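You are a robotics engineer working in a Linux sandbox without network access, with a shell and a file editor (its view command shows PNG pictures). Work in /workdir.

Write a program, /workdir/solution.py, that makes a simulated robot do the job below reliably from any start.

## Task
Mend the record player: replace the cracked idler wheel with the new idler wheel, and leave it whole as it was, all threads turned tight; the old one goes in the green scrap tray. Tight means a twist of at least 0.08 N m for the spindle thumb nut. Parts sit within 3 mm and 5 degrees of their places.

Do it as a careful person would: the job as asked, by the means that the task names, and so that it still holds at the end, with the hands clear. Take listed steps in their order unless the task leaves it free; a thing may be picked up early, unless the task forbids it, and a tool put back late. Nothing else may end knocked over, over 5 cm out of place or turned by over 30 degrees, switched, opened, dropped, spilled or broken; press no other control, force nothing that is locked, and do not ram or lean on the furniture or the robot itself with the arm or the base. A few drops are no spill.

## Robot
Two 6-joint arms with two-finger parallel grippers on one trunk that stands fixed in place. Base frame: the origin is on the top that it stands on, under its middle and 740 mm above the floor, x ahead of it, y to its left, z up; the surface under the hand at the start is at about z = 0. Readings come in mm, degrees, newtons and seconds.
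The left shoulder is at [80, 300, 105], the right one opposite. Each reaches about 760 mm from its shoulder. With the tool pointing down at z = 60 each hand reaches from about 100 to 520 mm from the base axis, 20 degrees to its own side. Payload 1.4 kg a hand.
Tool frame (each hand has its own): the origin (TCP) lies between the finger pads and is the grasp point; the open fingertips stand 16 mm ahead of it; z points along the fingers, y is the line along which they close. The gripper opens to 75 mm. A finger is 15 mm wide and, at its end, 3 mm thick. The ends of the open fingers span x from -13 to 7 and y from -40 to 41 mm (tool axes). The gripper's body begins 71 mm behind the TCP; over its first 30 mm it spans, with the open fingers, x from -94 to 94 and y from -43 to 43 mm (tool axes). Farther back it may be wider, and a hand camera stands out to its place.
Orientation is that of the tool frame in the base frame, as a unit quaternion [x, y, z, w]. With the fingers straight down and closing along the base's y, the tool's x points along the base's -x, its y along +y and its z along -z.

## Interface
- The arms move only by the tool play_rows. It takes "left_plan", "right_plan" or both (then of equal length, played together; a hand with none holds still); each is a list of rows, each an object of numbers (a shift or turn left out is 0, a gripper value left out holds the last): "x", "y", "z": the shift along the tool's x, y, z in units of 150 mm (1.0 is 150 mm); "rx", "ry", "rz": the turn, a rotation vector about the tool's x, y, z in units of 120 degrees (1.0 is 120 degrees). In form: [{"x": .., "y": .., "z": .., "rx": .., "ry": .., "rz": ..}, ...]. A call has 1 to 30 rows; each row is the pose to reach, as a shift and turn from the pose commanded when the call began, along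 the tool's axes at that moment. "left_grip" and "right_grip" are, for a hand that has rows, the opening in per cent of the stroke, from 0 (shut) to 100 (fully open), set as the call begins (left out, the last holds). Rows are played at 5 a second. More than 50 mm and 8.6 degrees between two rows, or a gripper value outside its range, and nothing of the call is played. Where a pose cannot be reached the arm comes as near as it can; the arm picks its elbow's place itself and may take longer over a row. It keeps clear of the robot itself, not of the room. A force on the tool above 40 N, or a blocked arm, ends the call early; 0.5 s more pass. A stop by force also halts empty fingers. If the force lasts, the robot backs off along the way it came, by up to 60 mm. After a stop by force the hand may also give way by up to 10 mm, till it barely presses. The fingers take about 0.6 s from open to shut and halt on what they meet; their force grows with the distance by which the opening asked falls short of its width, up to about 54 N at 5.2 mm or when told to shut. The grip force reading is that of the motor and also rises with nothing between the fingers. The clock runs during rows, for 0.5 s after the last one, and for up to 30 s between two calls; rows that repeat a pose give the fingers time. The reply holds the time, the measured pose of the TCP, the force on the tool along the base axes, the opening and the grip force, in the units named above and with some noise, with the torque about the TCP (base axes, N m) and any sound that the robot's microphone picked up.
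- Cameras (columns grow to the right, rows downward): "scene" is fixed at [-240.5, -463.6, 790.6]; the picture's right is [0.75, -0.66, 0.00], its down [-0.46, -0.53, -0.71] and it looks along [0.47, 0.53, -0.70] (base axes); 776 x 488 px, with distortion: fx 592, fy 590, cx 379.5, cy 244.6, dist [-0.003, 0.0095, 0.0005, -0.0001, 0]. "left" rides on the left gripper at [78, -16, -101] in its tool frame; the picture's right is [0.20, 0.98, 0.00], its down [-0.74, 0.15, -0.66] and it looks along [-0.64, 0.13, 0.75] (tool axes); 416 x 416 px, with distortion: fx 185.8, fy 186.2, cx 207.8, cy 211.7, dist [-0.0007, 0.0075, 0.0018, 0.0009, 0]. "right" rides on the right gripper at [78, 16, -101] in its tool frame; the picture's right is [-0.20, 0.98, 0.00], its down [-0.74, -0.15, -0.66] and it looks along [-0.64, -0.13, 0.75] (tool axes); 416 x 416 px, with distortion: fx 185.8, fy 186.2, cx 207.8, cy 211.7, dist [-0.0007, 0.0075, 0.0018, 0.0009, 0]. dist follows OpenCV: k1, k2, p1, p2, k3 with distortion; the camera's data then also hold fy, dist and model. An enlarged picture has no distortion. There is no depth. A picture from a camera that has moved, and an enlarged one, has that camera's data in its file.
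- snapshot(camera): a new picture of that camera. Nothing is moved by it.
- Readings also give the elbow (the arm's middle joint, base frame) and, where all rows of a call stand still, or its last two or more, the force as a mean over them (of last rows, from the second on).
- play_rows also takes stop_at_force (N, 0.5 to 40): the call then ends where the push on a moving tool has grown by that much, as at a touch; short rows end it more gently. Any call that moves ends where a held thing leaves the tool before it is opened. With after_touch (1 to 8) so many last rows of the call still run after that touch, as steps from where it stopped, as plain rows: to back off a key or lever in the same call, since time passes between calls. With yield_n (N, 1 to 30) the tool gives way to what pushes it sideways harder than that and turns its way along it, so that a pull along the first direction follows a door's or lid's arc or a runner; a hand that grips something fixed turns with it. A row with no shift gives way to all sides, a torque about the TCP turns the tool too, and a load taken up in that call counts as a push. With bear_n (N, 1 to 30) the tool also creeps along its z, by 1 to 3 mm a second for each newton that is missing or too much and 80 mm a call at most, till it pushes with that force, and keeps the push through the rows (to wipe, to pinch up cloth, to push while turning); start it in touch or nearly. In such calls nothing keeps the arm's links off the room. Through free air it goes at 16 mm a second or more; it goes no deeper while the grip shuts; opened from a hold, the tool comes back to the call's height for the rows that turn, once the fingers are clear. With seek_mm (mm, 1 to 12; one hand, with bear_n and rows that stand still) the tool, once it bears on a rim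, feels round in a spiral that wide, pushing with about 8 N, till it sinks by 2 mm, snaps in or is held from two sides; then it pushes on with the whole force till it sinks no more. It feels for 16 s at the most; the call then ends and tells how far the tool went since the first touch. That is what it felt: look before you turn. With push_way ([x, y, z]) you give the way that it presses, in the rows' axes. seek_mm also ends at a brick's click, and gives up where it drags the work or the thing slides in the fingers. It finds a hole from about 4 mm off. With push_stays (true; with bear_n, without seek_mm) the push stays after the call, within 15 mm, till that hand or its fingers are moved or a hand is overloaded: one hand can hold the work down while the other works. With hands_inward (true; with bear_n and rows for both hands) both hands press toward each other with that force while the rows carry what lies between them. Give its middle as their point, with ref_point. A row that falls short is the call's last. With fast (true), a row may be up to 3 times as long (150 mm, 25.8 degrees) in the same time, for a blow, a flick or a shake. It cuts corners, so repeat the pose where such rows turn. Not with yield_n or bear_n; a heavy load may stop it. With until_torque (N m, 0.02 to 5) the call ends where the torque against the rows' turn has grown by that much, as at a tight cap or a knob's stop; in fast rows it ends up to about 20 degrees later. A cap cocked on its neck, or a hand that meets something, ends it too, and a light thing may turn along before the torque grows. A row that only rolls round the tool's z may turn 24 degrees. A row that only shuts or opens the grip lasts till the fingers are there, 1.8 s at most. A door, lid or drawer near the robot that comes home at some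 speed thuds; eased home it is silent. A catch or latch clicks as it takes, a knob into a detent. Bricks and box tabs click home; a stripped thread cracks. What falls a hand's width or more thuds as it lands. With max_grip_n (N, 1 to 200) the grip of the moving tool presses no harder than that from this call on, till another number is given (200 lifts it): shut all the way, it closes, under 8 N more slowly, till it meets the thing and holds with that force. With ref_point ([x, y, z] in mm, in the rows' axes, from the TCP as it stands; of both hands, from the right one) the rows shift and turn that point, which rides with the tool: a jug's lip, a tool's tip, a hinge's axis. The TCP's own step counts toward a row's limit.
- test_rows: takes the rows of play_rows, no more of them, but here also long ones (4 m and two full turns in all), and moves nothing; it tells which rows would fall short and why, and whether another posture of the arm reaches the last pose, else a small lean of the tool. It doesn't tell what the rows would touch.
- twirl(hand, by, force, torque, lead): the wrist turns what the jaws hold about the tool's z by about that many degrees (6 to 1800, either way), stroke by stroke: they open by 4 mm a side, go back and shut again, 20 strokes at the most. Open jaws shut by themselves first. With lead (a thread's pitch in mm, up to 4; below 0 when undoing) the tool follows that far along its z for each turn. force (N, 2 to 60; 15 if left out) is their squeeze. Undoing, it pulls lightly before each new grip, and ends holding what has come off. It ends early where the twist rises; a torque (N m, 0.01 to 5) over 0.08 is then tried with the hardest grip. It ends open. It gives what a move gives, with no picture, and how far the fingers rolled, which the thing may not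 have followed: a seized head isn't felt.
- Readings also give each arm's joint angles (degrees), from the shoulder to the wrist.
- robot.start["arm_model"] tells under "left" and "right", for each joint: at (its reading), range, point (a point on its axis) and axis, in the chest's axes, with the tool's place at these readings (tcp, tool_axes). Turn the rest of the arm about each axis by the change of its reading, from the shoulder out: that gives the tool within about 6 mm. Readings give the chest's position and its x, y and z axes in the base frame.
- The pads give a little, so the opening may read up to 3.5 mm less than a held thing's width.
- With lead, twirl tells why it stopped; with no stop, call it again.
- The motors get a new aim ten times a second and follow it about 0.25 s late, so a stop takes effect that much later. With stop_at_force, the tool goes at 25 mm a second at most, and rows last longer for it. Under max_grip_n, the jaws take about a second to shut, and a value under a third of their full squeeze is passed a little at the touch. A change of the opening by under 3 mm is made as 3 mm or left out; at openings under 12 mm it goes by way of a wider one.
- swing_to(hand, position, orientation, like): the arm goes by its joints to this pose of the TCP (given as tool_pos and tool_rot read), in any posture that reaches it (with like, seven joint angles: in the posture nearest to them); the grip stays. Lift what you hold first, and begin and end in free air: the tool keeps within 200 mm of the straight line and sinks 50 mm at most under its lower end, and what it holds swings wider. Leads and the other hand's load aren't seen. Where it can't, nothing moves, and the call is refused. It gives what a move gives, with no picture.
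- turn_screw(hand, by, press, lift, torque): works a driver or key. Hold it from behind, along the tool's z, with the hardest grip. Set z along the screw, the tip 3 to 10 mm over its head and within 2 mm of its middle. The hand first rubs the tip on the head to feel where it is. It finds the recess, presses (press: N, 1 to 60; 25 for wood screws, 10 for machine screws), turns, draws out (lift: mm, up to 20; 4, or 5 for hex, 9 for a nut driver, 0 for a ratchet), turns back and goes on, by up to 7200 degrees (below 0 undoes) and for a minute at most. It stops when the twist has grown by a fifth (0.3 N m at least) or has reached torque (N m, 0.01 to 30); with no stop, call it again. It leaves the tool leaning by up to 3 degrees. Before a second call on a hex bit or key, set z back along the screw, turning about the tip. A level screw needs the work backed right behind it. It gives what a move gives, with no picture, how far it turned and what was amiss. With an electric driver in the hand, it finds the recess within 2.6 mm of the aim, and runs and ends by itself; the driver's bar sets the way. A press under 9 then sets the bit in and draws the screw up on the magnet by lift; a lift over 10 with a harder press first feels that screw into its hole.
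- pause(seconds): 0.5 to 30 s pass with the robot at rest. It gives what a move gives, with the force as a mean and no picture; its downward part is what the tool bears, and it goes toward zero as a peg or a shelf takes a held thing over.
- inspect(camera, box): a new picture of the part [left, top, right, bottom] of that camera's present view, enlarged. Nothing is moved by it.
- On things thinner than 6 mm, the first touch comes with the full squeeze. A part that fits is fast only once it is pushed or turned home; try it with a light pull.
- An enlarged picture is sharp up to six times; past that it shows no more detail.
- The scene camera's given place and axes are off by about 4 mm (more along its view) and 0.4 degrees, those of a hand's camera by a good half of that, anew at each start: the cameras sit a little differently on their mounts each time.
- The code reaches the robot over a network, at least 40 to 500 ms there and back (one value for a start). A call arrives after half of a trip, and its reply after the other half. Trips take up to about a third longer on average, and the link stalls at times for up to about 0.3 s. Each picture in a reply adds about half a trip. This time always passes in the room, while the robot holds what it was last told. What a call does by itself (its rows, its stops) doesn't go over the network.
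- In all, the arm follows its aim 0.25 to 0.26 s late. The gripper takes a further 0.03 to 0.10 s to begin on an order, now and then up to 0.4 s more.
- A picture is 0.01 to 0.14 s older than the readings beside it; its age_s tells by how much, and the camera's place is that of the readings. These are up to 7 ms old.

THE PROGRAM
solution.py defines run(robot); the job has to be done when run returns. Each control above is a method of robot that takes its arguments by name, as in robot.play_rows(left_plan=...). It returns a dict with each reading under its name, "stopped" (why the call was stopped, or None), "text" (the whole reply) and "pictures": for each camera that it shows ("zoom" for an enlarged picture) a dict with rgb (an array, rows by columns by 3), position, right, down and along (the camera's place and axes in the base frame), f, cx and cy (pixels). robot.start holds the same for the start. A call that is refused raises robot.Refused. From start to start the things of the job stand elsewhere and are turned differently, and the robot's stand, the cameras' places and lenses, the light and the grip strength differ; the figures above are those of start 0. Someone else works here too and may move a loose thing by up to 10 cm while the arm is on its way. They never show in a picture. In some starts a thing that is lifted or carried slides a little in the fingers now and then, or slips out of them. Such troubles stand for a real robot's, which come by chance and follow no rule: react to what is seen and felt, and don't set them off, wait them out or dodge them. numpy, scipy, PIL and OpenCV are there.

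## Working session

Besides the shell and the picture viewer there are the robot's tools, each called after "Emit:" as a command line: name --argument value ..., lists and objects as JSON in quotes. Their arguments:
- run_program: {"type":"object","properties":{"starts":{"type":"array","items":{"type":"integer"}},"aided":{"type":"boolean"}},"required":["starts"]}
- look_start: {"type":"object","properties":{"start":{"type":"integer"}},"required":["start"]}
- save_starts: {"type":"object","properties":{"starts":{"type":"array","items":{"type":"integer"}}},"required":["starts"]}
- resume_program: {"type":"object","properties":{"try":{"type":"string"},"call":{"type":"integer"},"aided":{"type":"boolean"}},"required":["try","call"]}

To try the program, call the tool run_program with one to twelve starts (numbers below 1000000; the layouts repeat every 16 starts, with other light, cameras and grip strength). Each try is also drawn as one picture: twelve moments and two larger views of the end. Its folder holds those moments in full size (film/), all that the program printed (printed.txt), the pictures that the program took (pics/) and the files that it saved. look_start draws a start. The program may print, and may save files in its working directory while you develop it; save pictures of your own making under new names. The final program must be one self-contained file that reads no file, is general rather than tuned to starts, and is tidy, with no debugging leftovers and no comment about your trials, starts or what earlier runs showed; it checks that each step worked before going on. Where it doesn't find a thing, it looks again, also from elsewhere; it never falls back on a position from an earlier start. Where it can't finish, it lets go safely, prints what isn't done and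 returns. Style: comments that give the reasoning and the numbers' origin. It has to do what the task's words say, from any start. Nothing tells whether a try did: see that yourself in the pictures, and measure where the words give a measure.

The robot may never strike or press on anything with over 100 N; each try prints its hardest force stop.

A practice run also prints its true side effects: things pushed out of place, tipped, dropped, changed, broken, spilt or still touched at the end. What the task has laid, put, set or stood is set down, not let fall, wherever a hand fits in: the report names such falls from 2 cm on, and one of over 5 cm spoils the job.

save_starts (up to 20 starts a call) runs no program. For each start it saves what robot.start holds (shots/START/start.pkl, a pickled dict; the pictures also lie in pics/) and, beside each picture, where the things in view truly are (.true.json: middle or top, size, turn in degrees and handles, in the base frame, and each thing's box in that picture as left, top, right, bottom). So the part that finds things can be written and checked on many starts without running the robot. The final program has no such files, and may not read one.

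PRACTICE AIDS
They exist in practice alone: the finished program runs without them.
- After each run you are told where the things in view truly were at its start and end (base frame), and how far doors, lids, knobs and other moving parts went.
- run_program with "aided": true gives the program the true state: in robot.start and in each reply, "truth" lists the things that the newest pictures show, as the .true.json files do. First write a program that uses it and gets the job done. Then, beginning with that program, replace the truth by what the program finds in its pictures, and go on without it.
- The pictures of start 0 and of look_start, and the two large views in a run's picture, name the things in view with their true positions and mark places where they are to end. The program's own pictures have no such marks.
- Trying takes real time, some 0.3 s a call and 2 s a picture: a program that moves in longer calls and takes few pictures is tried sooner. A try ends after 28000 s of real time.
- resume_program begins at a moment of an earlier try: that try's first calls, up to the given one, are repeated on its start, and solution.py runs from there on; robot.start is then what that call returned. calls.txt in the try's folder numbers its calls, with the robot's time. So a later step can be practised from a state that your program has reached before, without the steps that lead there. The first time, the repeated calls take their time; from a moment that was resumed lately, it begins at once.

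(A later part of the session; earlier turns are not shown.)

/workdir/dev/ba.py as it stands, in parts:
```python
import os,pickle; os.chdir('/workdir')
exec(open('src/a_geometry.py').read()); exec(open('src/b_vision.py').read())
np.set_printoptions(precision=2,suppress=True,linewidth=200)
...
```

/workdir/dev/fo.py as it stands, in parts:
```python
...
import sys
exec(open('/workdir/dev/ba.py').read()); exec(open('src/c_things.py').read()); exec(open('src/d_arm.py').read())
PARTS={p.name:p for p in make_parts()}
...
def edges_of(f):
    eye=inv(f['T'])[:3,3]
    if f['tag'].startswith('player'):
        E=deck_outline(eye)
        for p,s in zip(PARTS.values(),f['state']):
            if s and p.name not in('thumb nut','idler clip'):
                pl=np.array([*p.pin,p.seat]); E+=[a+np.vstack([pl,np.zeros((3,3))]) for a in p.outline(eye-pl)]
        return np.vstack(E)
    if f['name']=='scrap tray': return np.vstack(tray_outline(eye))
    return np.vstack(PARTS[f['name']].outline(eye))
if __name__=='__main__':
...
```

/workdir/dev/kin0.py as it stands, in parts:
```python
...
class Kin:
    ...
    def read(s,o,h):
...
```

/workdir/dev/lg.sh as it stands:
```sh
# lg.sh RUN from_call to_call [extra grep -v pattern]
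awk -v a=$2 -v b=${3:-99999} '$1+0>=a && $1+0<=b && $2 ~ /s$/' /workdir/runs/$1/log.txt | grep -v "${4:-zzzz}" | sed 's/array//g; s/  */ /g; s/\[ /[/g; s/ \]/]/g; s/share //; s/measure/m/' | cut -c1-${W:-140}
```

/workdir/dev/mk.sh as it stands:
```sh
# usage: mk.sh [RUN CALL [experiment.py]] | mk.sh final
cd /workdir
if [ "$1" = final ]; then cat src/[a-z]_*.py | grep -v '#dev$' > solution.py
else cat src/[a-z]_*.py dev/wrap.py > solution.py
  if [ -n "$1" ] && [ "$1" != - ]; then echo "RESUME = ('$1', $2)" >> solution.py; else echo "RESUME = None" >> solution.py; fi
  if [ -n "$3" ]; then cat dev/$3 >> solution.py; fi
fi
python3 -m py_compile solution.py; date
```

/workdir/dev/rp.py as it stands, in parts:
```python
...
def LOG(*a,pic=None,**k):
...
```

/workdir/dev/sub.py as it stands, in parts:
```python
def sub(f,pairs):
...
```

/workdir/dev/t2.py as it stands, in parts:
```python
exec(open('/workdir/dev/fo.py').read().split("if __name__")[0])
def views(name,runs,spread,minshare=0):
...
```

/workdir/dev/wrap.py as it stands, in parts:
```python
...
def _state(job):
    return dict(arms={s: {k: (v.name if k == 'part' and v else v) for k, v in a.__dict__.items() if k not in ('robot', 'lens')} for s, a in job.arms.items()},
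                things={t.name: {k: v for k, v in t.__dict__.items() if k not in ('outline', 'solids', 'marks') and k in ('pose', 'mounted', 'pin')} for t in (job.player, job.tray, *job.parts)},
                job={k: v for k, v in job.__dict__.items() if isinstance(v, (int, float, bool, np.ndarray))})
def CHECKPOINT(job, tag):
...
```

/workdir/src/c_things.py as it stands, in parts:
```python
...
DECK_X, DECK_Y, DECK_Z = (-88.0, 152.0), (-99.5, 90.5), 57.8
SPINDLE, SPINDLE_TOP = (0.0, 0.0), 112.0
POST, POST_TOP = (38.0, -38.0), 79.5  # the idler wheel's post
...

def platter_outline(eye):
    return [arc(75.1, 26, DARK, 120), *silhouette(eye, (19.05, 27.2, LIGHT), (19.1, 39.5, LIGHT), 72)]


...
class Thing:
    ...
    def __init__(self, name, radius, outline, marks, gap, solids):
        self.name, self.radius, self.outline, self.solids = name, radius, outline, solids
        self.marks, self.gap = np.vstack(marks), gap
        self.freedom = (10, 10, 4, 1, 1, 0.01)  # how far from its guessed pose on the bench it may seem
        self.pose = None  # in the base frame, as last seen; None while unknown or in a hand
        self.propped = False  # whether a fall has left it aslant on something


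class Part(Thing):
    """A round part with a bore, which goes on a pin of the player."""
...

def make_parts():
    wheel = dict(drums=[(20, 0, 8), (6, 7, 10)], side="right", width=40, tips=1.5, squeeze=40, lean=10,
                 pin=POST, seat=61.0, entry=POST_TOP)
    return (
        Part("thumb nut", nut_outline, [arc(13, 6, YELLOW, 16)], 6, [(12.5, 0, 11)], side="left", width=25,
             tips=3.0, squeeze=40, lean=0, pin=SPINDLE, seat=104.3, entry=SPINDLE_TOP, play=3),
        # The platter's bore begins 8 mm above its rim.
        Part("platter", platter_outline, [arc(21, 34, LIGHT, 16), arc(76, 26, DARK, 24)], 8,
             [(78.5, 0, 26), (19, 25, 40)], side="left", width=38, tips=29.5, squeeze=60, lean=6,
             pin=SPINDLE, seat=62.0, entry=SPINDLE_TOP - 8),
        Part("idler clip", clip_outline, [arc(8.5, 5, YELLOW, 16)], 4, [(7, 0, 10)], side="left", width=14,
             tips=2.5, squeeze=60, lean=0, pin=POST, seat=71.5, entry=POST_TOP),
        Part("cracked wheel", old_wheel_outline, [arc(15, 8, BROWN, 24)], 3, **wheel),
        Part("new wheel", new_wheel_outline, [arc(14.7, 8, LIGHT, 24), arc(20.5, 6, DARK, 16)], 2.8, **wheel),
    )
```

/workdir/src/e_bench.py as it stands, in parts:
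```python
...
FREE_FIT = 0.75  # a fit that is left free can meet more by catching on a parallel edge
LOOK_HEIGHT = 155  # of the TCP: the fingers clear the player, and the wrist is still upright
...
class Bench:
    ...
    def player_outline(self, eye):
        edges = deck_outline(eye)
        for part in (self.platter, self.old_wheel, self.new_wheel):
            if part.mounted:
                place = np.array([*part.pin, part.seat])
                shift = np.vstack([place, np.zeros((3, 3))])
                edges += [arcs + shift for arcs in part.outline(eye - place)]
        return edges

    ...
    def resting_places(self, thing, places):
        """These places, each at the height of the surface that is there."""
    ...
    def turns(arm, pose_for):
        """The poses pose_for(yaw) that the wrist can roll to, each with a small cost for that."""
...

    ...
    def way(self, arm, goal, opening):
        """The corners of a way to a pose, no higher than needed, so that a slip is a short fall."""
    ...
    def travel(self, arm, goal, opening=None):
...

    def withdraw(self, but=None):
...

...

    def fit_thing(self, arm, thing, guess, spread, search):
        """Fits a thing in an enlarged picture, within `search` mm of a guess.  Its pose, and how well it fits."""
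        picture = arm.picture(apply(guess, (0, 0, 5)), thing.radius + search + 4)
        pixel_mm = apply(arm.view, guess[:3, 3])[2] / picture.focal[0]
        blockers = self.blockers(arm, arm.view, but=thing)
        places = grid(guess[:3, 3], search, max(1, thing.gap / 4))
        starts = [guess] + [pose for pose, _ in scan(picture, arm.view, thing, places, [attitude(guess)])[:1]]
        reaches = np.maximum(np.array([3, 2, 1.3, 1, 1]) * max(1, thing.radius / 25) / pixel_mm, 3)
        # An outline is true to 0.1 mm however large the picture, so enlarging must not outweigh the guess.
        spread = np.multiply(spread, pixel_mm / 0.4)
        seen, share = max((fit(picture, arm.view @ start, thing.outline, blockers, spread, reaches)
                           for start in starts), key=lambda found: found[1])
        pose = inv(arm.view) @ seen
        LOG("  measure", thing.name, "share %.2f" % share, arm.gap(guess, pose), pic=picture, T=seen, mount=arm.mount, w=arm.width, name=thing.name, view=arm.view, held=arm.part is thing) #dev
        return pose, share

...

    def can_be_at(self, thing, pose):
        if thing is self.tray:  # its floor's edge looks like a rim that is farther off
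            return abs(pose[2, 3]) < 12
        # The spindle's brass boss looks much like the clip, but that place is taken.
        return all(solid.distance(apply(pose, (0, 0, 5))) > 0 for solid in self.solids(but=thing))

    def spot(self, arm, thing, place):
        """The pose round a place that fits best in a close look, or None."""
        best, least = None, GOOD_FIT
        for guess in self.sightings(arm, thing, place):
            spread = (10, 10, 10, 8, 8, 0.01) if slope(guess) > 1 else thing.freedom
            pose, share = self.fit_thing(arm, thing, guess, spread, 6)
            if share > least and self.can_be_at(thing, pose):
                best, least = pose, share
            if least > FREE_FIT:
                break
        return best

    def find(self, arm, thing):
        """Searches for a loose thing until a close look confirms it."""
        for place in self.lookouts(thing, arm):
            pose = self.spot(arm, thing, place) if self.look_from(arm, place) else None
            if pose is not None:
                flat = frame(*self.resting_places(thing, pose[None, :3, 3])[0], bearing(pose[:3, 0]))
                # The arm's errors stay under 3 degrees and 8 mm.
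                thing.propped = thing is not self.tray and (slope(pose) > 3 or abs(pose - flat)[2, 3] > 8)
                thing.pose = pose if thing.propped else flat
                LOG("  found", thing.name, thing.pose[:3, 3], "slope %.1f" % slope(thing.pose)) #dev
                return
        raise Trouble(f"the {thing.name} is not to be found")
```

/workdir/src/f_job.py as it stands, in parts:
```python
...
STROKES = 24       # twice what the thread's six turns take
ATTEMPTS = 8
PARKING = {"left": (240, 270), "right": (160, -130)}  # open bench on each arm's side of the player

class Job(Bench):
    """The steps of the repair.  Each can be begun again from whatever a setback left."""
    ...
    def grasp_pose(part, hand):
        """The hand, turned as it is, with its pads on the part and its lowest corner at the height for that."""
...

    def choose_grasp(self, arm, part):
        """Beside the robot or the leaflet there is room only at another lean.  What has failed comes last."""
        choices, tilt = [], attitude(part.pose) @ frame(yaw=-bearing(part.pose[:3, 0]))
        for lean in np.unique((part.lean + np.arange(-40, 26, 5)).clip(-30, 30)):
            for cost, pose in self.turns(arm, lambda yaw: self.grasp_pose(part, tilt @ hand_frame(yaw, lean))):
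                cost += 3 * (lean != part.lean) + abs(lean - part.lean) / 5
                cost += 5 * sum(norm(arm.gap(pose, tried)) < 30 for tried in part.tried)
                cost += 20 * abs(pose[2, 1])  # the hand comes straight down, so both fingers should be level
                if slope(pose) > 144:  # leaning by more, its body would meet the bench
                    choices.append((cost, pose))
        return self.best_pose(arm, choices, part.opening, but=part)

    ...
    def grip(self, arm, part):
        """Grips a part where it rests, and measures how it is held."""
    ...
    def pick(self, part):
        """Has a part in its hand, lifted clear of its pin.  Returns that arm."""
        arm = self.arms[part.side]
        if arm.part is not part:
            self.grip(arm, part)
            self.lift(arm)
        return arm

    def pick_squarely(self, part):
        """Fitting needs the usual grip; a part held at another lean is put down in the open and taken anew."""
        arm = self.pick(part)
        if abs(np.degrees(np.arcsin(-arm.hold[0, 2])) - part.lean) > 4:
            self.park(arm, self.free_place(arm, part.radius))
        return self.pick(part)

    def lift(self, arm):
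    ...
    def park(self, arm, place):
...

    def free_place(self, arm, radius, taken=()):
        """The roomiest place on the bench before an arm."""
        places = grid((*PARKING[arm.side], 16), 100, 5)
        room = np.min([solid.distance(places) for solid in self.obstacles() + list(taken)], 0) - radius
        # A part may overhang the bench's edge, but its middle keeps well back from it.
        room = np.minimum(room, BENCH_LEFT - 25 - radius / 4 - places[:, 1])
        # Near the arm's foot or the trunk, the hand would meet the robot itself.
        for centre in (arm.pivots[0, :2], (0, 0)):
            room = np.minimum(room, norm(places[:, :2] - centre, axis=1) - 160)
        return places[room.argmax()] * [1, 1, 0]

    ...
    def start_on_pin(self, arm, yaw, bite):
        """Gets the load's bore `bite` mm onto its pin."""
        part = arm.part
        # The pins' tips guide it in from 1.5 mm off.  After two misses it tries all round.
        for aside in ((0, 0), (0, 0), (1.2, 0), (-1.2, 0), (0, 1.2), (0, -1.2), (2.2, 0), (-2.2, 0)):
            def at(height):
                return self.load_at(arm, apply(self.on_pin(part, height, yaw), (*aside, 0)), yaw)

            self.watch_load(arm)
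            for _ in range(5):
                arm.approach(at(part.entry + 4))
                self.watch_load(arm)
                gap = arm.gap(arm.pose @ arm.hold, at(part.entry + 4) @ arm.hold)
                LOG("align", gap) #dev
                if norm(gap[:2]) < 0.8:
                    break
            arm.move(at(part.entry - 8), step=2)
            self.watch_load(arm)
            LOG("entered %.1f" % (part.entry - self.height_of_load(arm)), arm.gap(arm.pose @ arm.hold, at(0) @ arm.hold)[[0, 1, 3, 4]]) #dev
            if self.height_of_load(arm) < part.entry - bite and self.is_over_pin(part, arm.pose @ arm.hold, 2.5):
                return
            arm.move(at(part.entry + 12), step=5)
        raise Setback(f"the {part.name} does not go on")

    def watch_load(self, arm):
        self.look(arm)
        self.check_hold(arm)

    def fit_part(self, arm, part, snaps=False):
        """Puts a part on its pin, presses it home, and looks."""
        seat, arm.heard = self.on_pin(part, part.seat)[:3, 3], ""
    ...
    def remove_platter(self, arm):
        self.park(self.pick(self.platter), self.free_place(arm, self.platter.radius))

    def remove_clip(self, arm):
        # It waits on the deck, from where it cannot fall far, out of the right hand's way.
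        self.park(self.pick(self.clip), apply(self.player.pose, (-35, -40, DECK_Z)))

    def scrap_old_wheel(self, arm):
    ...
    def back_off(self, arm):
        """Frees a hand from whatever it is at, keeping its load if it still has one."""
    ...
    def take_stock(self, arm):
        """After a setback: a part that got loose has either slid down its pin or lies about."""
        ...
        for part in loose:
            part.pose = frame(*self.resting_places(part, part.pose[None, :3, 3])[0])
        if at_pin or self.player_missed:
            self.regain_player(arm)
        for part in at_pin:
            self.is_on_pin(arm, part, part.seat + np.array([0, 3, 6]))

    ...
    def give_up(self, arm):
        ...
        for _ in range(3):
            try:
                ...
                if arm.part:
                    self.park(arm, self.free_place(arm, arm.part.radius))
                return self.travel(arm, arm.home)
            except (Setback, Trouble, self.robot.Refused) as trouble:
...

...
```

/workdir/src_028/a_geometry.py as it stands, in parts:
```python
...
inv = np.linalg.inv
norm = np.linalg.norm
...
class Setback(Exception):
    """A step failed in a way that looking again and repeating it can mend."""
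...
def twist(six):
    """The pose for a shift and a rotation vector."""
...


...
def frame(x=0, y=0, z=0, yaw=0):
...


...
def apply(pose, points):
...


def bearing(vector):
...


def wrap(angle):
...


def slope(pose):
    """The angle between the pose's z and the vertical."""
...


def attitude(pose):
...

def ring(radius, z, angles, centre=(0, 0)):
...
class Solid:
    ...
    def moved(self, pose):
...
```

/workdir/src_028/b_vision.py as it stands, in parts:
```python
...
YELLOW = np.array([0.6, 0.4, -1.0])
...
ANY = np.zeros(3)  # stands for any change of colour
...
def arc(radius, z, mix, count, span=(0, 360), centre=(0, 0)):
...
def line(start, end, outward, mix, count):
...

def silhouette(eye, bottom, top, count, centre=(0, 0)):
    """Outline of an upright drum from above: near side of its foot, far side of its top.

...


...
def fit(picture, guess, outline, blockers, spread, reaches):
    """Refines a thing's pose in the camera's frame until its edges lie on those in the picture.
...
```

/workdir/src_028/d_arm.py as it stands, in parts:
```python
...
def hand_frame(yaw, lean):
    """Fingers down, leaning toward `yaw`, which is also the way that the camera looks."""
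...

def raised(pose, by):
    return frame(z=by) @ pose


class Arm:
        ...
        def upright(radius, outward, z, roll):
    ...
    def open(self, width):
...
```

```bash
cd /workdir && cp -r src src_030 && python3 - <<'E'
exec(open('/workdir/dev/sub.py').read())
sub('c_things.py',[
('''def platter_outline(eye):''','''def tumbled_outline(eye, foot, top, height, bore):
    """Nut or clip from any side.  Only its top is chamfered, which tells the two ends apart."""
    toward, half = bearing(eye), np.degrees(np.arccos(min(1, foot / norm(eye[:2]))))
    edges = [line(*ring(foot, 0, [angle]) + [(0, 0, 1), (0, 0, height - 2)], ring(1, 0, [angle])[0], YELLOW, 10)
             for angle in (toward - half, toward + half)]
    for radius, z, outward in ((foot, 0, -1), (top, height, 1)):
        if (eye[2] - z) * outward > 0:  # this face is in view
            edges += [arc(radius, z, ANY, 48), arc(bore, z, ANY, 16)]
        else:
            edges.append(arc(radius, z, YELLOW, 24, (toward - 0.85 * half, toward + 0.85 * half)))
            edges[-1][:, 2, 2] = outward
    return edges


def platter_outline(eye):'''),
('''        self.propped = False  # whether a fall has left it aslant on something
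''','''        self.propped = False  # whether a fall has left it aslant on something
        self.tilt, self.posture = 0, np.eye(4)  # of a small part that has tumbled
'''),
('''def make_parts():''','''class SmallPart(Part):
    """A part so squat that a fall can leave it on its side or overturned.

    Its pose is then that of an upright frame beneath its middle, and posture leads from there to its own."""

    def __init__(self, *arguments, rims, **details):
        super().__init__(*arguments, **details)
        self.rims, self.upright = rims, (self.outline, self.marks, self.solids)

    def lay(self, tilt):
        """Takes it to be tipped about y: by 90 degrees it is on its side, by 180 overturned."""
        middle = abs(twist([0, 0, 0, 0, tilt, 0])[2, :3]) @ (self.radius, 0, self.height / 2)
        self.tilt, self.posture = tilt, twist([0, 0, middle, 0, tilt, 0]) @ frame(z=-self.height / 2)
        outline, marks, solids = self.upright
        self.outline = self.outline_as_laid if tilt else outline
        self.marks = move_edges(frame(z=middle - self.height / 2), marks)
        self.solids = [solid.moved(self.posture) for solid in solids]

    def outline_as_laid(self, eye):
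        return [move_edges(self.posture, edges)
                for edges in tumbled_outline(apply(inv(self.posture), eye), *self.rims)]


def make_parts():'''),
('''        Part("thumb nut", nut_outline, [arc(13, 6, YELLOW, 16)], 6, [(12.5, 0, 11)], side="left", width=25,
             tips=3.0, squeeze=40, lean=0, pin=SPINDLE, seat=104.3, entry=SPINDLE_TOP, play=3),
''','''        SmallPart("thumb nut", nut_outline, [arc(13, 6, YELLOW, 16)], 6, [(12.5, 0, 11)], rims=(12.2, 11.7, 11, 3.3),
                  side="left", width=25, tips=3.0, squeeze=40, lean=0, pin=SPINDLE, seat=104.3, entry=SPINDLE_TOP,
                  play=3),
'''),
('''        Part("idler clip", clip_outline, [arc(8.5, 5, YELLOW, 16)], 4, [(7, 0, 10)], side="left", width=14,
             tips=2.5, squeeze=60, lean=0, pin=POST, seat=71.5, entry=POST_TOP),
''','''        SmallPart("idler clip", clip_outline, [arc(8.5, 5, YELLOW, 16)], 4, [(7, 0, 10)], rims=(7.0, 6.1, 10.1, 2.6),
                  side="left", width=14, tips=2.5, squeeze=60, lean=0, pin=POST, seat=71.5, entry=POST_TOP),
'''),
])
sub('b_vision.py',[
('''def silhouette(eye,''','''def move_edges(pose, edges):
    return np.concatenate([apply(pose, edges[:, :1]), apply(attitude(pose), edges[:, 1:3]), edges[:, 3:]], 1)


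def silhouette(eye,'''),
])
sub('e_bench.py',[
('''                place = np.array([*part.pin, part.seat])
                shift = np.vstack([place, np.zeros((3, 3))])
                edges += [arcs + shift for arcs in part.outline(eye - place)]
''','''                place = np.array([*part.pin, part.seat])
                edges += [move_edges(frame(*place), arcs) for arcs in part.outline(eye - place)]
'''),
('''    def fit_thing(self, arm, thing, guess, spread, search):
''','''    def fit_thing(self, arm, thing, guess, spread, search, yaws=(0,)):
'''),
('''        seen, share = max((fit(picture, arm.view @ start, thing.outline, blockers, spread, reaches)
                           for start in starts), key=lambda found: found[1])
''','''        seen, share = max((fit(picture, arm.view @ start @ frame(yaw=yaw), thing.outline, blockers, spread, reaches)
                           for start in starts for yaw in yaws), key=lambda found: found[1])
'''),
('''name=thing.name, view=arm.view, held''','''name=thing.name, tilt=thing.tilt, guess=guess, view=arm.view, held'''),
('''        LOG("  measure", thing.name, "share''','''        LOG("  measure", thing.name, thing.tilt or "", "share'''),
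('''            spread = (10, 10, 10, 8, 8, 0.01) if slope(guess) > 1 else thing.freedom
            pose, share = self.fit_thing(arm, thing, guess, spread, 6)
''','''            if thing.may_have_tumbled:
                pose, share = self.fit_any_way_up(arm, thing, guess)
            else:
                spread = (10, 10, 10, 8, 8, 0.01) if slope(guess) > 1 else thing.freedom
                pose, share = self.fit_thing(arm, thing, guess, spread, 6)
'''),
('''                best, least = pose, share
            if least > FREE_FIT:
                break
''','''                best, least, tilt = pose, share, thing.tilt
            if least > FREE_FIT:
                break
        if best is not None and thing.may_have_tumbled:
            thing.lay(tilt)
'''),
('''    def can_be_at(self''','''    def fit_any_way_up(self, arm, part, guess):
        """Lays a small part the way that fits best.  Its pose, and how well it fits."""
        fits = {}
        for tilt, yaws in ((0, [0]), (180, [0]), (90, range(0, 360, 30))):
            part.lay(tilt)
            fits[tilt] = self.fit_thing(arm, part, guess, (*part.freedom[:5], 20 if tilt == 90 else 0.01), 6, yaws)
        part.lay(max(fits, key=lambda tilt: fits[tilt][1]))
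        return fits[part.tilt]

    def can_be_at(self'''),
('''"slope %.1f" % slope(thing.pose)) #dev
                return''','''"slope %.1f" % (slope(thing.pose) + thing.tilt)) #dev
                return'''),
])
sub('c_things.py',[
('''        self.tilt, self.posture = 0, np.eye(4)  # of a small part that has tumbled
''','''        self.may_have_tumbled, self.tilt, self.posture = False, 0, np.eye(4)  # see SmallPart
'''),
])
sub('d_arm.py',[
('''def raised(pose, by):''','''def lean_of(hold):
    """The hand's lean at which a part that is held like this is upright."""
    return bearing(-hold[[2, 0], 2])


def raised(pose, by):'''),
])
sub('f_job.py',[
('''ATTEMPTS = 8
''','''MAX_LEAN = 38      # from 43 degrees on the hand's body would meet the bench
ATTEMPTS = 8
'''),
('''        for lean in np.unique((part.lean + np.arange(-40, 26, 5)).clip(-30, 30)):
            for cost, pose in self.turns(arm, lambda yaw: self.grasp_pose(part, tilt @ hand_frame(yaw, lean))):
                cost += 3 * (lean != part.lean) + abs(lean - part.lean) / 5
''','''        limit = MAX_LEAN if part.tilt else 30
        for lean in np.unique((part.lean + np.arange(-40, 41, 5)).clip(-limit, limit)):
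            for cost, pose in self.turns(arm, lambda yaw: self.grasp_pose(part, tilt @ hand_frame(yaw, lean))):
                hold = inv(pose) @ part.pose @ part.posture
                cost += 3 * (lean != part.lean) + abs(lean_of(hold) - part.lean) / 5
'''),
('''                if slope(pose) > 144:  # leaning by more, its body would meet the bench
''','''                if slope(pose) > 179 - MAX_LEAN and abs(hold[1, 2]) < 0.09:  # and the pads go on its rim
'''),
('''        if arm.part is not part:
            self.grip(arm, part)
            self.lift(arm)
        return arm
''','''        for _ in range(5):
            if arm.part is not part:
                self.grip(arm, part)
                self.lift(arm)
            if not part.tilt:
                part.may_have_tumbled = False
                return arm
            self.tip_over(arm)
        raise Setback(f"the {part.name} does not come upright")

    def tip_over(self, arm):
        """Puts a tumbled part down with the hand leaning the other way, so that it topples toward upright."""
        part = arm.part
        own = arm.hold @ part.posture
        lean = np.clip(lean_of(own), -MAX_LEAN, MAX_LEAN)
        part.lay(lean_of(own) - lean)
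        middle = (0, 0, part.height / 2)
        arm.hold = frame(*apply(own, middle)) @ inv(hand_frame(0, lean)) @ frame(*-apply(part.posture, middle))
        LOG("tip", lean, part.tilt, (arm.hold @ part.posture)[:3, 2], own[:3, 2]) #dev
        self.put_aside(arm)
'''),
('''        if abs(np.degrees(np.arcsin(-arm.hold[0, 2])) - part.lean) > 4:
            self.park(arm, self.free_place(arm, part.radius))
''','''        if abs(lean_of(arm.hold) - part.lean) > 4:
            self.put_aside(arm)
'''),
('''    def free_place(self''','''    def put_aside(self, arm):
        self.park(arm, self.free_place(arm, arm.part.radius))

    def free_place(self'''),
('''                self.park(arm, self.free_place(arm, part.radius))
                raise Setback(f"the {part.name} needs''','''                self.put_aside(arm)
                raise Setback(f"the {part.name} needs'''),
('''                    self.park(arm, self.free_place(arm, arm.part.radius))
''','''                    self.put_aside(arm)
'''),
('''            part.pose = frame(*self.resting_places(part, part.pose[None, :3, 3])[0])
''','''            part.pose = frame(*self.resting_places(part, part.pose[None, :3, 3])[0])
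            if isinstance(part, SmallPart):
                part.may_have_tumbled = True
                part.lay(0)
'''),
])
E
cat > /tmp/k.py <<'E'
exec(open('/workdir/dev/rp.py').read())
nut=make_parts()[0]
for tilt,l in ((180,38),(180,-38),(90,38),(90,-38),(0,10)):
    nut.lay(tilt); nut.pose=frame(100,0,0,0)
    hand=Job.grasp_pose(nut,hand_frame(0,l)); hold=inv(hand)@nut.pose; own=hold@nut.posture
    lean=np.clip(lean_of(own),-38,38); nut.lay(lean_of(own)-lean); m=(0,0,5.5)
    h=frame(*apply(own,m))@inv(hand_frame(0,lean))@frame(*-apply(nut.posture,m))
    print(tilt,l,lean_of(own),lean,nut.tilt,(h@nut.posture)[:3,2],own[:3,2],(h@nut.posture)[:3,3],own[:3,3],lean_of(h))
E
python3 /tmp/k.py
```

```text
180 38 -142.0 -38.0 -104.0 [0.62 0.   0.79] [0.62 0.   0.79] [ 0.15  0.   12.2 ] [ 0.15  0.   12.2 ] -38.0
180 -38 142.0 38.0 104.0 [-0.62  0.    0.79] [-0.62  0.    0.79] [ 0.23  0.   11.71] [ 0.23  0.   11.71] 38.000000000000014
90 38 128.0 38.0 90.0 [-0.79  0.    0.62] [-0.79  0.    0.62] [3.56 0.   7.63] [3.56 0.   7.63] 38.000000000000014
90 -38 51.999999999999986 38.0 13.999999999999986 [-0.79  0.   -0.62] [-0.79  0.   -0.62] [ 5.48  0.   13.92] [ 5.48  0.   13.92] 38.000000000000014
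0 10 9.999999999999993 9.999999999999993 0.0 [-0.17  0.   -0.98] [-0.17  0.   -0.98] [ 1.59  0.   21.  ] [ 1.59  0.   21.  ] 9.999999999999993
```

```bash
cd /workdir && cat > dev/x10.py <<'E'
# tumble nut and clip the wrong way, take pictures of each posture, then let the program right them
def truth_of(job,part):
    o=job.robot.snapshot(camera='scene')
    LOG("  truth",part.name,[(t['centre'],t['tilt'],t['yaw']) for t in o.get('truth',[]) if part.name.split()[-1] in t['name']])
def wrong_way(job,arm,part):
    global lean_of
    orig=lean_of; lean_of=lambda h: wrap(orig(h)+180); job.check_hold=lambda arm: True
    try:
        part.tilt=part.tilt or 1e-6
        job.grip(arm,part); job.lift(arm); job.tip_over(arm)
    finally: lean_of=orig; del job.check_hold
    part.may_have_tumbled=True; truth_of(job,part)
def views(job,arm,part):
    at=part.pose[:3,3].copy()
    for roll,d in ((-80,0),(-30,30),(20,-20),(70,10)):
        over=frame(at[0]+d,at[1]-d/2,LOOK_HEIGHT)
        job.travel(arm,over@hand_frame(arm.outward(over)+roll,0),75)
        p=job.spot(arm,part,at); LOG("VIEW",part.name,part.tilt,None if p is None else (p[:3,3],bearing(p[:3,0])))
def EXPERIMENT(job,tag):
    arm=job.arms['left']; job.withdraw(but=arm)
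    for part in (job.nut,job.clip):
        try:
            part.may_have_tumbled=True; views(job,arm,part); part.lay(0); part.may_have_tumbled=False
            for k in range(2):
                wrong_way(job,arm,part); views(job,arm,part)
            CHECKPOINT(job,'flipped '+part.name)
            job.pick(part); job.put_aside(arm); truth_of(job,part)
        except (Setback,Trouble) as e:
            LOG("SETBACK",e); job.back_off(arm)
E
sed -i "s/k in ('pose', 'mounted', 'pin')/k in ('pose', 'mounted', 'pin', 'may_have_tumbled')/" dev/wrap.py; sh dev/mk.sh 030_start116 334 x10.py
```

```text
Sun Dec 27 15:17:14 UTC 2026
```

Emit:
resume_program --try "030_start116" --call 334 --aided true

```text
start 116: the program ran to its end; ended at 419 s after 95 calls; force stops 0; side effects: rp clip is still touched; picture: runs/031_start116/film.png
truly, at the start (base frame, mm): portable record player middle [249.0, 72.0, 56.0], turned -103.0 degrees; new idler wheel middle [152.0, -244.0, 5.0], turned -78.0 degrees; turntable platter middle [260.0, 103.0, 82.0], turned -103.0 degrees; spindle thumb nut middle [260.0, 103.0, 108.0], turned -103.0 degrees; scrap top [263.0, -175.0, 4.0], turned -90.0 degrees; tent card middle [428.0, -400.0, 25.0], turned -90.0 degrees; green scrap tray middle [263.0, -175.0, 11.0], turned -90.0 degrees; finished oil lamp middle [448.0, -520.0, 111.0], turned -120.0 degrees; shade ring middle [208.0, -390.0, 5.0], turned -70.0 degrees; leaflet middle [501.0, -5.0, 133.0], turned -91.0 degrees; china lamp font middle [178.0, -580.0, 48.0], turned -90.0 degrees; lamp burner middle [81.0, -446.0, 20.0], turned 50.0 degrees
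truly, at the end (base frame, mm): portable record player middle [249.0, 72.0, 56.0], turned -103.0 degrees; turntable platter middle [264.0, 318.0, 20.0], turned -52.0 degrees; idler clip middle [230.0, 149.0, 63.0], turned -16.0 degrees; spindle thumb nut middle [338.0, 222.0, 6.0], turned -39.0 degrees; cracked idler wheel middle [255.0, -178.0, 9.0], turned -149.0 degrees; scrap top [263.0, -175.0, 4.0], turned -90.0 degrees; shade ring middle [208.0, -390.0, 5.0], turned -70.0 degrees; green scrap tray middle [263.0, -175.0, 11.0], turned -90.0 degrees; tent card middle [428.0, -400.0, 25.0], turned -90.0 degrees; lamp burner middle [81.0, -446.0, 20.0], turned 50.0 degrees; finished oil lamp middle [448.0, -520.0, 111.0], turned -120.0 degrees; china lamp font middle [178.0, -580.0, 48.0], turned -90.0 degrees; leaflet middle [501.0, -5.0, 133.0], turned -91.0 degrees
^^^^^^^^^^^^^^^^^^^^^^^^^^^^^^^^^
  File "solution.py", line 683, in play
    raise Setback(f"the {part.name} slipped out of the fingers")
<run_path>.Setback: the thumb nut slipped out of the fingers
```

```bash
cd /workdir && W=170 sh dev/lg.sh 031_start116 334 999 "player\|find" | head -90
```

```text
338 341s m thumb nut 0.74 [-0.65 0.84 1.31 -0.08 0.02 0.]
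339 341s m thumb nut 180 0.51 [-0.86 1.22 2.35 -0.03 0.3 0.]
340 341s m thumb nut 90 0.34 [1.63 3. 1.04 -0. 0.09 5.61]
341 341s m thumb nut 0.29 [-1.38 0.98 -0.52 0.06 0.04 0.]
342 341s m thumb nut 180 0.20 [-1.56 2. 0.04 0.02 0.02 0.]
343 341s m thumb nut 90 0.35 [2.64 0.54 0.17 -0.01 0.04 33.65]
344 341s m thumb nut 0.16 [-0.17 -1.84 -0.43 0.03 -0.03 -0.]
345 341s m thumb nut 180 0.09 [-0.81 -0.43 0.05 0.01 -0.03 0.]
346 341s m thumb nut 90 0.32 [-0.01 0.21 0.43 -0.04 -0.16 -27.98]
346 341s VIEW thumb nut 0 (([332.23, 223.65, 1.31]), np.float64(-1.513672494078624e-05))
349 348s m thumb nut 0.72 [-0.79 0.21 1.18 -0.05 -0.01 -0.]
350 348s m thumb nut 180 0.57 [-0.68 0.29 1.41 0.03 -0.14 0.]
351 348s m thumb nut 90 0.31 [-0.25 -0.64 -1.88 -0.01 -0.02 -56.68]
352 348s m thumb nut 0.34 [-0.57 0.38 -0.12 -0. 0.01 -0.]
353 348s m thumb nut 180 0.30 [0.86 0.39 -0.01 -0.12 0.03 -0.]
354 348s m thumb nut 90 0.35 [-2.53 1.56 -0.83 -0.05 -0.06 -88.86]
355 348s m thumb nut 0.29 [-1.46 1.53 0.39 -0.06 0.06 0.]
356 348s m thumb nut 180 0.12 [0.56 0.98 0.05 -0.02 0.02 -0.]
357 348s m thumb nut 90 0.45 [0.14 -1.36 0.23 -0.02 -0.08 -16.71]
357 348s VIEW thumb nut 0 (([332.44, 226.37, 1.18]), np.float64(1.7090329631225e-06))
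360 355s m thumb nut 0.95 [-1.47 -0.35 2.32 0.08 -0.05 0.]
361 355s m thumb nut 180 0.81 [2.31 0.17 -7.01 0.03 0.17 0.]
362 355s m thumb nut 90 0.35 [-2.75 -1.45 0.03 -0.01 -0.01 -85.15]
362 355s VIEW thumb nut 0 (([332.52, 226.18, 2.32]), np.float64(-3.129157801930372e-05))
365 359s m thumb nut 0.67 [-0.5 -0.94 1.91 0.26 0.01 -0.]
366 359s m thumb nut 180 0.55 [-0.54 -1.02 1.88 -0.05 -0. 0.]
367 359s m thumb nut 90 0.34 [-1.14 -2.4 0.09 -0.06 -0.03 -119.06]
368 359s m thumb nut 0.29 [-0.69 0.03 1.23 0.01 0.01 0.]
369 359s m thumb nut 180 0.34 [1.22 0.72 -1.58 -0.04 0.03 -0.]
370 359s m thumb nut 90 0.37 [-2.67 -0.08 -0.62 0.13 -0.23 62.79]
371 359s m thumb nut 0.12 [-0.22 -0.43 0.17 0.01 0.04 -0.]
372 359s m thumb nut 180 0.11 [-0.95 -0.2 -0.06 -0.01 0.01 -0.]
373 359s m thumb nut 90 0.20 [1.1 -0.25 -0.1 0.02 -0.02 78.35]
373 359s VIEW thumb nut 0 (([331. , 224.65, 1.91]), np.float64(1.5724170552720354e-05))
374 359s turn 0 slope 0 room 12.0 10
377 367s m thumb nut 1e-06 0.90 [0.34 0. 2.56 0.03 -0.07 0.]
377 367s found thumb nut [333.57 223.81 0.] slope 0.0
378 367s turn -71 slope 30 room -22.2 10
380 374s m thumb nut 1e-06 0.95 [-1.85 1.39 0.19 -0.02 0.12 0.]
382 376s m thumb nut 1e-06 1.00 [-0.27 0.05 0.04 -0.01 -0.02 -0.]
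384 378s m thumb nut 1e-06 0.96 [0.05 0.3 -0.02 0.06 0.02 -0.]
384 378s reach [0.66 -0.13 0.1 -0.19 -0.08 -0.16]
385 379s shut thumb nut 24.0
386 379s m thumb nut 1e-06 0.97 [-0.34 -0.03 -0.27 -0.15 0.03 0.]
386 379s hold [-0.36 6.15 20.05]
387 381s lifted 14.5 of 15.0
387 381s tip -38.0 -112.08975778035762 [0.5 0. 0.87] [-0.5 -0. -0.87]
387 381s SETBACK there is no place to put the thumb nut down
390 385s lifted 14.5 of 15.0
394 389s m idler clip 0.79 [-1.03 -0.25 0.12 -0. 0.21 0.]
395 389s m idler clip 180 0.81 [-0.05 2.05 4.38 0.5 -0.12 0.]
396 389s m idler clip 90 0.50 [-0.64 0.42 1.33 0.03 0.04 -102.87]
396 389s VIEW idler clip 180 (([222.17, 147.69, 62.18]), np.float64(-0.0004606478033293563))
399 393s m idler clip 0.86 [-0.54 1.77 4.7 0.22 0.33 -0.]
400 393s m idler clip 180 0.58 [-0.45 -1.36 -6.87 0.01 -0.13 0.]
401 393s m idler clip 90 0.49 [-1. 0.08 -0.94 0.16 0. -177.2]
401 393s VIEW idler clip 0 (([223.1 , 149.69, 62.5]), np.float64(0.0005384919187684517))
404 397s m idler clip 0.93 [-2.61 0.73 3.8 -0.05 0.01 -0.]
405 397s m idler clip 180 0.67 [-2.03 0.37 0.43 0. 0.39 0.]
406 397s m idler clip 90 0.52 [-3.13 0.8 0.46 0.01 -0.01 160.54]
406 397s VIEW idler clip 0 (([221.09, 147.82, 61.6]), np.float64(-4.080794286921922e-06))
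409 402s m idler clip 0.92 [-1.04 -0.71 3.7 -0.01 0.16 0.]
410 402s m idler clip 180 0.62 [-1.32 -1.07 1.91 -0.16 -0.03 0.]
411 402s m idler clip 90 0.52 [-0.52 0.15 -0.34 0. -0.01 32.99]
411 402s VIEW idler clip 0 (([221.92, 147.44, 61.5]), np.float64(-1.1103379701386966e-05))
412 402s turn 0 slope 0 room 12.0 10
415 407s m idler clip 1e-06 0.90 [-1.95 0.84 3.97 -0. 0.09 -0.]
415 407s found idler clip [221.09 146.76 57.8] slope 0.0
418 407s turn 9 slope 38 room -19.6 10
421 412s m idler clip 1e-06 1.00 [1.95 0.96 -0.03 0. 0. 0.]
424 414s m idler clip 1e-06 1.00 [1.53 -0.49 0. 0. 0. -0.]
427 416s m idler clip 1e-06 0.00 [-0. 0. 0. -0. -0. -0.]
427 416s SETBACK the idler clip is not where it was
429 419s Traceback (most recent call last):
```

```bash
cd /workdir && python3 - <<'E'
import re
s=open('dev/fo.py').read()
s=s.replace("    return np.vstack(PARTS[f['name']].outline(eye))","    p=PARTS[f['name']]\n    if hasattr(p,'lay'): p.lay(round(f.get('tilt',0),3))\n    return np.vstack(p.outline(eye))")
open('dev/fo.py','w').write(s)
E
python3 dev/fo.py 4 031_start116:338r,338,365r,360r,394r,394,395,424r,427r && cp m.png m1.png
```

```text
(no output)
```

View /workdir/m1.png

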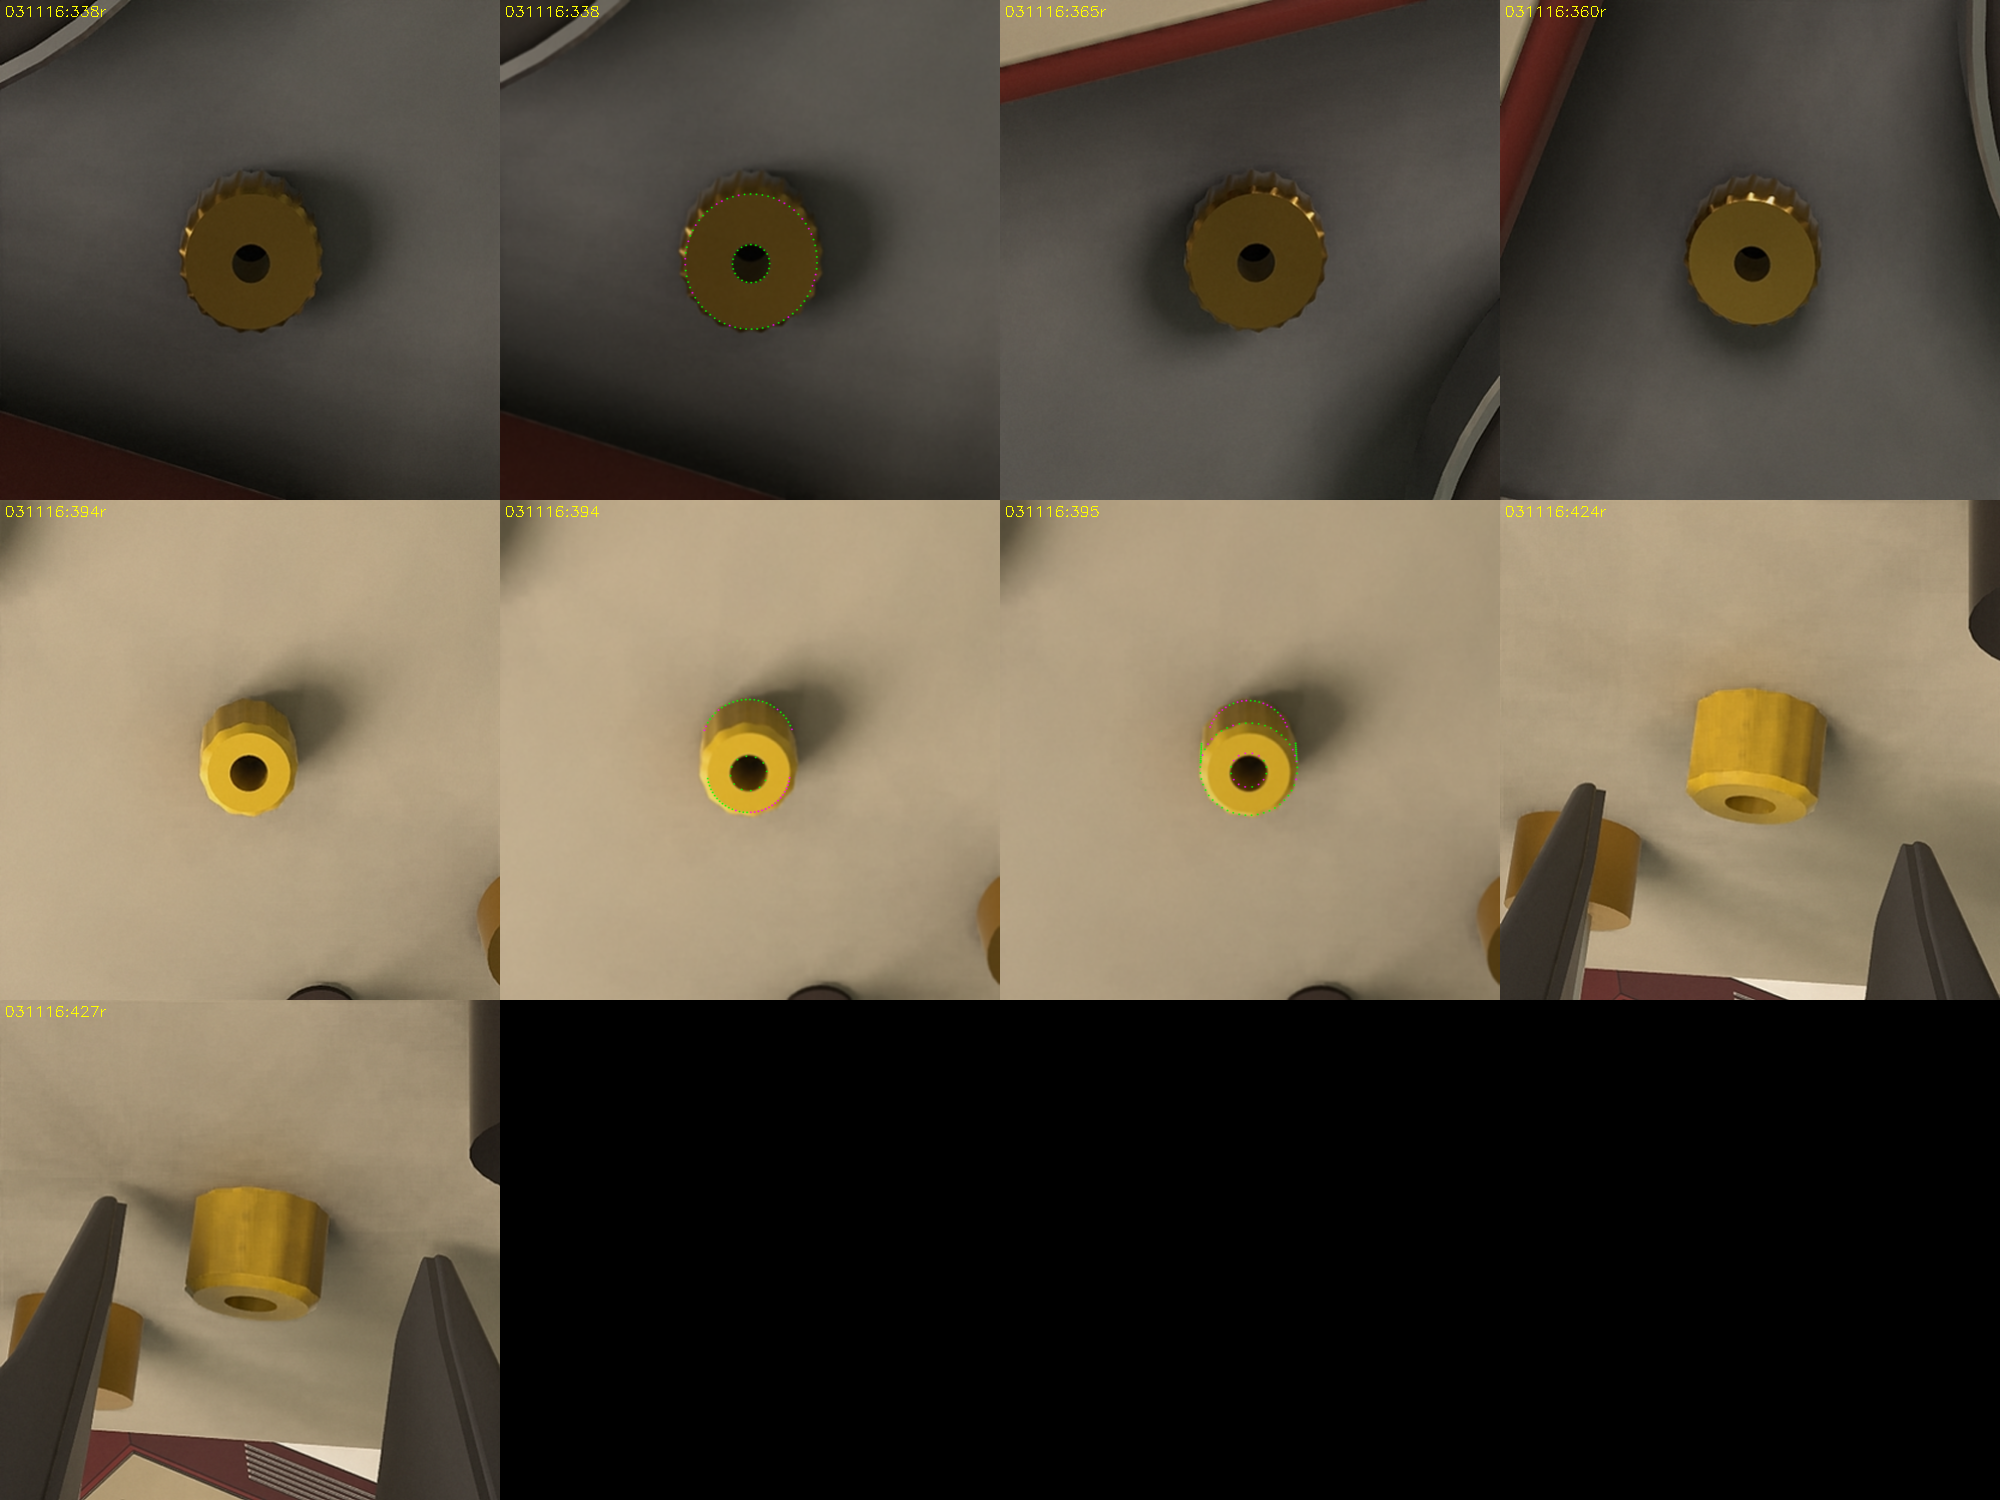

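```bash
cd /workdir && python3 - <<'E'
exec(open('/workdir/dev/sub.py').read())
sub('f_job.py',[
('''        self.park(arm, self.free_place(arm, arm.part.radius))

''','''        # The clip waits on the deck, from where it cannot fall far, out of the right hand's way.
        on_deck = apply(self.player.pose, (-35, -40, DECK_Z))
        self.park(arm, on_deck if arm.part is self.clip else self.free_place(arm, arm.part.radius))

'''),
('''        # It waits on the deck, from where it cannot fall far, out of the right hand's way.
        self.park(self.pick(self.clip), apply(self.player.pose, (-35, -40, DECK_Z)))
''','''        self.put_aside(self.pick(self.clip))
'''),
('''        self.park(self.pick(self.platter), self.free_place(arm, self.platter.radius))
''','''        self.put_aside(self.pick(self.platter))
'''),
])
s=open('dev/x10.py').read()
s=s.replace("for part in (job.nut,job.clip):","for part in [job.nut if tag==9 else job.clip]:").replace("part.may_have_tumbled=True; views(job,arm,part); part.lay(0); part.may_have_tumbled=False","pass")
s=s.replace("p=job.spot(arm,part,at);","p=job.spot(arm,part,at); \n        if roll in (-80,20): job.travel(arm,raised(over,at[2]+55-LOOK_HEIGHT)@hand_frame(arm.outward(over)+roll,0),75); job.fit_any_way_up(arm,part,frame(*at))\n       ")
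open('dev/x10.py','w').write(s)
E
sh dev/mk.sh 030_start116 402 x10.py
```

```text
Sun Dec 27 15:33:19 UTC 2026
```

Emit:
resume_program --try "030_start116" --call 402 --aided true

```text
start 116: the program ran to its end; ended at 550 s after 157 calls; force stops 0; side effects: none; picture: runs/032_start116/film.png
truly, at the start (base frame, mm): portable record player middle [249.0, 72.0, 56.0], turned -103.0 degrees; new idler wheel middle [152.0, -244.0, 5.0], turned -78.0 degrees; turntable platter middle [260.0, 103.0, 82.0], turned -103.0 degrees; spindle thumb nut middle [260.0, 103.0, 108.0], turned -103.0 degrees; scrap top [263.0, -175.0, 4.0], turned -90.0 degrees; tent card middle [428.0, -400.0, 25.0], turned -90.0 degrees; green scrap tray middle [263.0, -175.0, 11.0], turned -90.0 degrees; finished oil lamp middle [448.0, -520.0, 111.0], turned -120.0 degrees; shade ring middle [208.0, -390.0, 5.0], turned -70.0 degrees; leaflet middle [501.0, -5.0, 133.0], turned -91.0 degrees; china lamp font middle [178.0, -580.0, 48.0], turned -90.0 degrees; lamp burner middle [81.0, -446.0, 20.0], turned 50.0 degrees
truly, at the end (base frame, mm): portable record player middle [249.0, 72.0, 56.0], turned -103.0 degrees; turntable platter middle [260.0, 103.0, 82.0], turned -104.0 degrees; idler clip middle [215.0, 75.0, 77.0], turned -44.0 degrees; spindle thumb nut middle [299.0, 279.0, 6.0], turned -130.0 degrees; cracked idler wheel middle [255.0, -178.0, 9.0], turned -149.0 degrees; scrap top [263.0, -175.0, 4.0], turned -90.0 degrees; shade ring middle [208.0, -390.0, 5.0], turned -70.0 degrees; green scrap tray middle [263.0, -175.0, 11.0], turned -90.0 degrees; tent card middle [428.0, -400.0, 25.0], turned -90.0 degrees; lamp burner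 middle [81.0, -446.0, 20.0], turned 50.0 degrees; finished oil lamp middle [448.0, -520.0, 111.0], turned -120.0 degrees; china lamp font middle [178.0, -580.0, 48.0], turned -90.0 degrees; leaflet middle [501.0, -5.0, 133.0], turned -91.0 degrees
```

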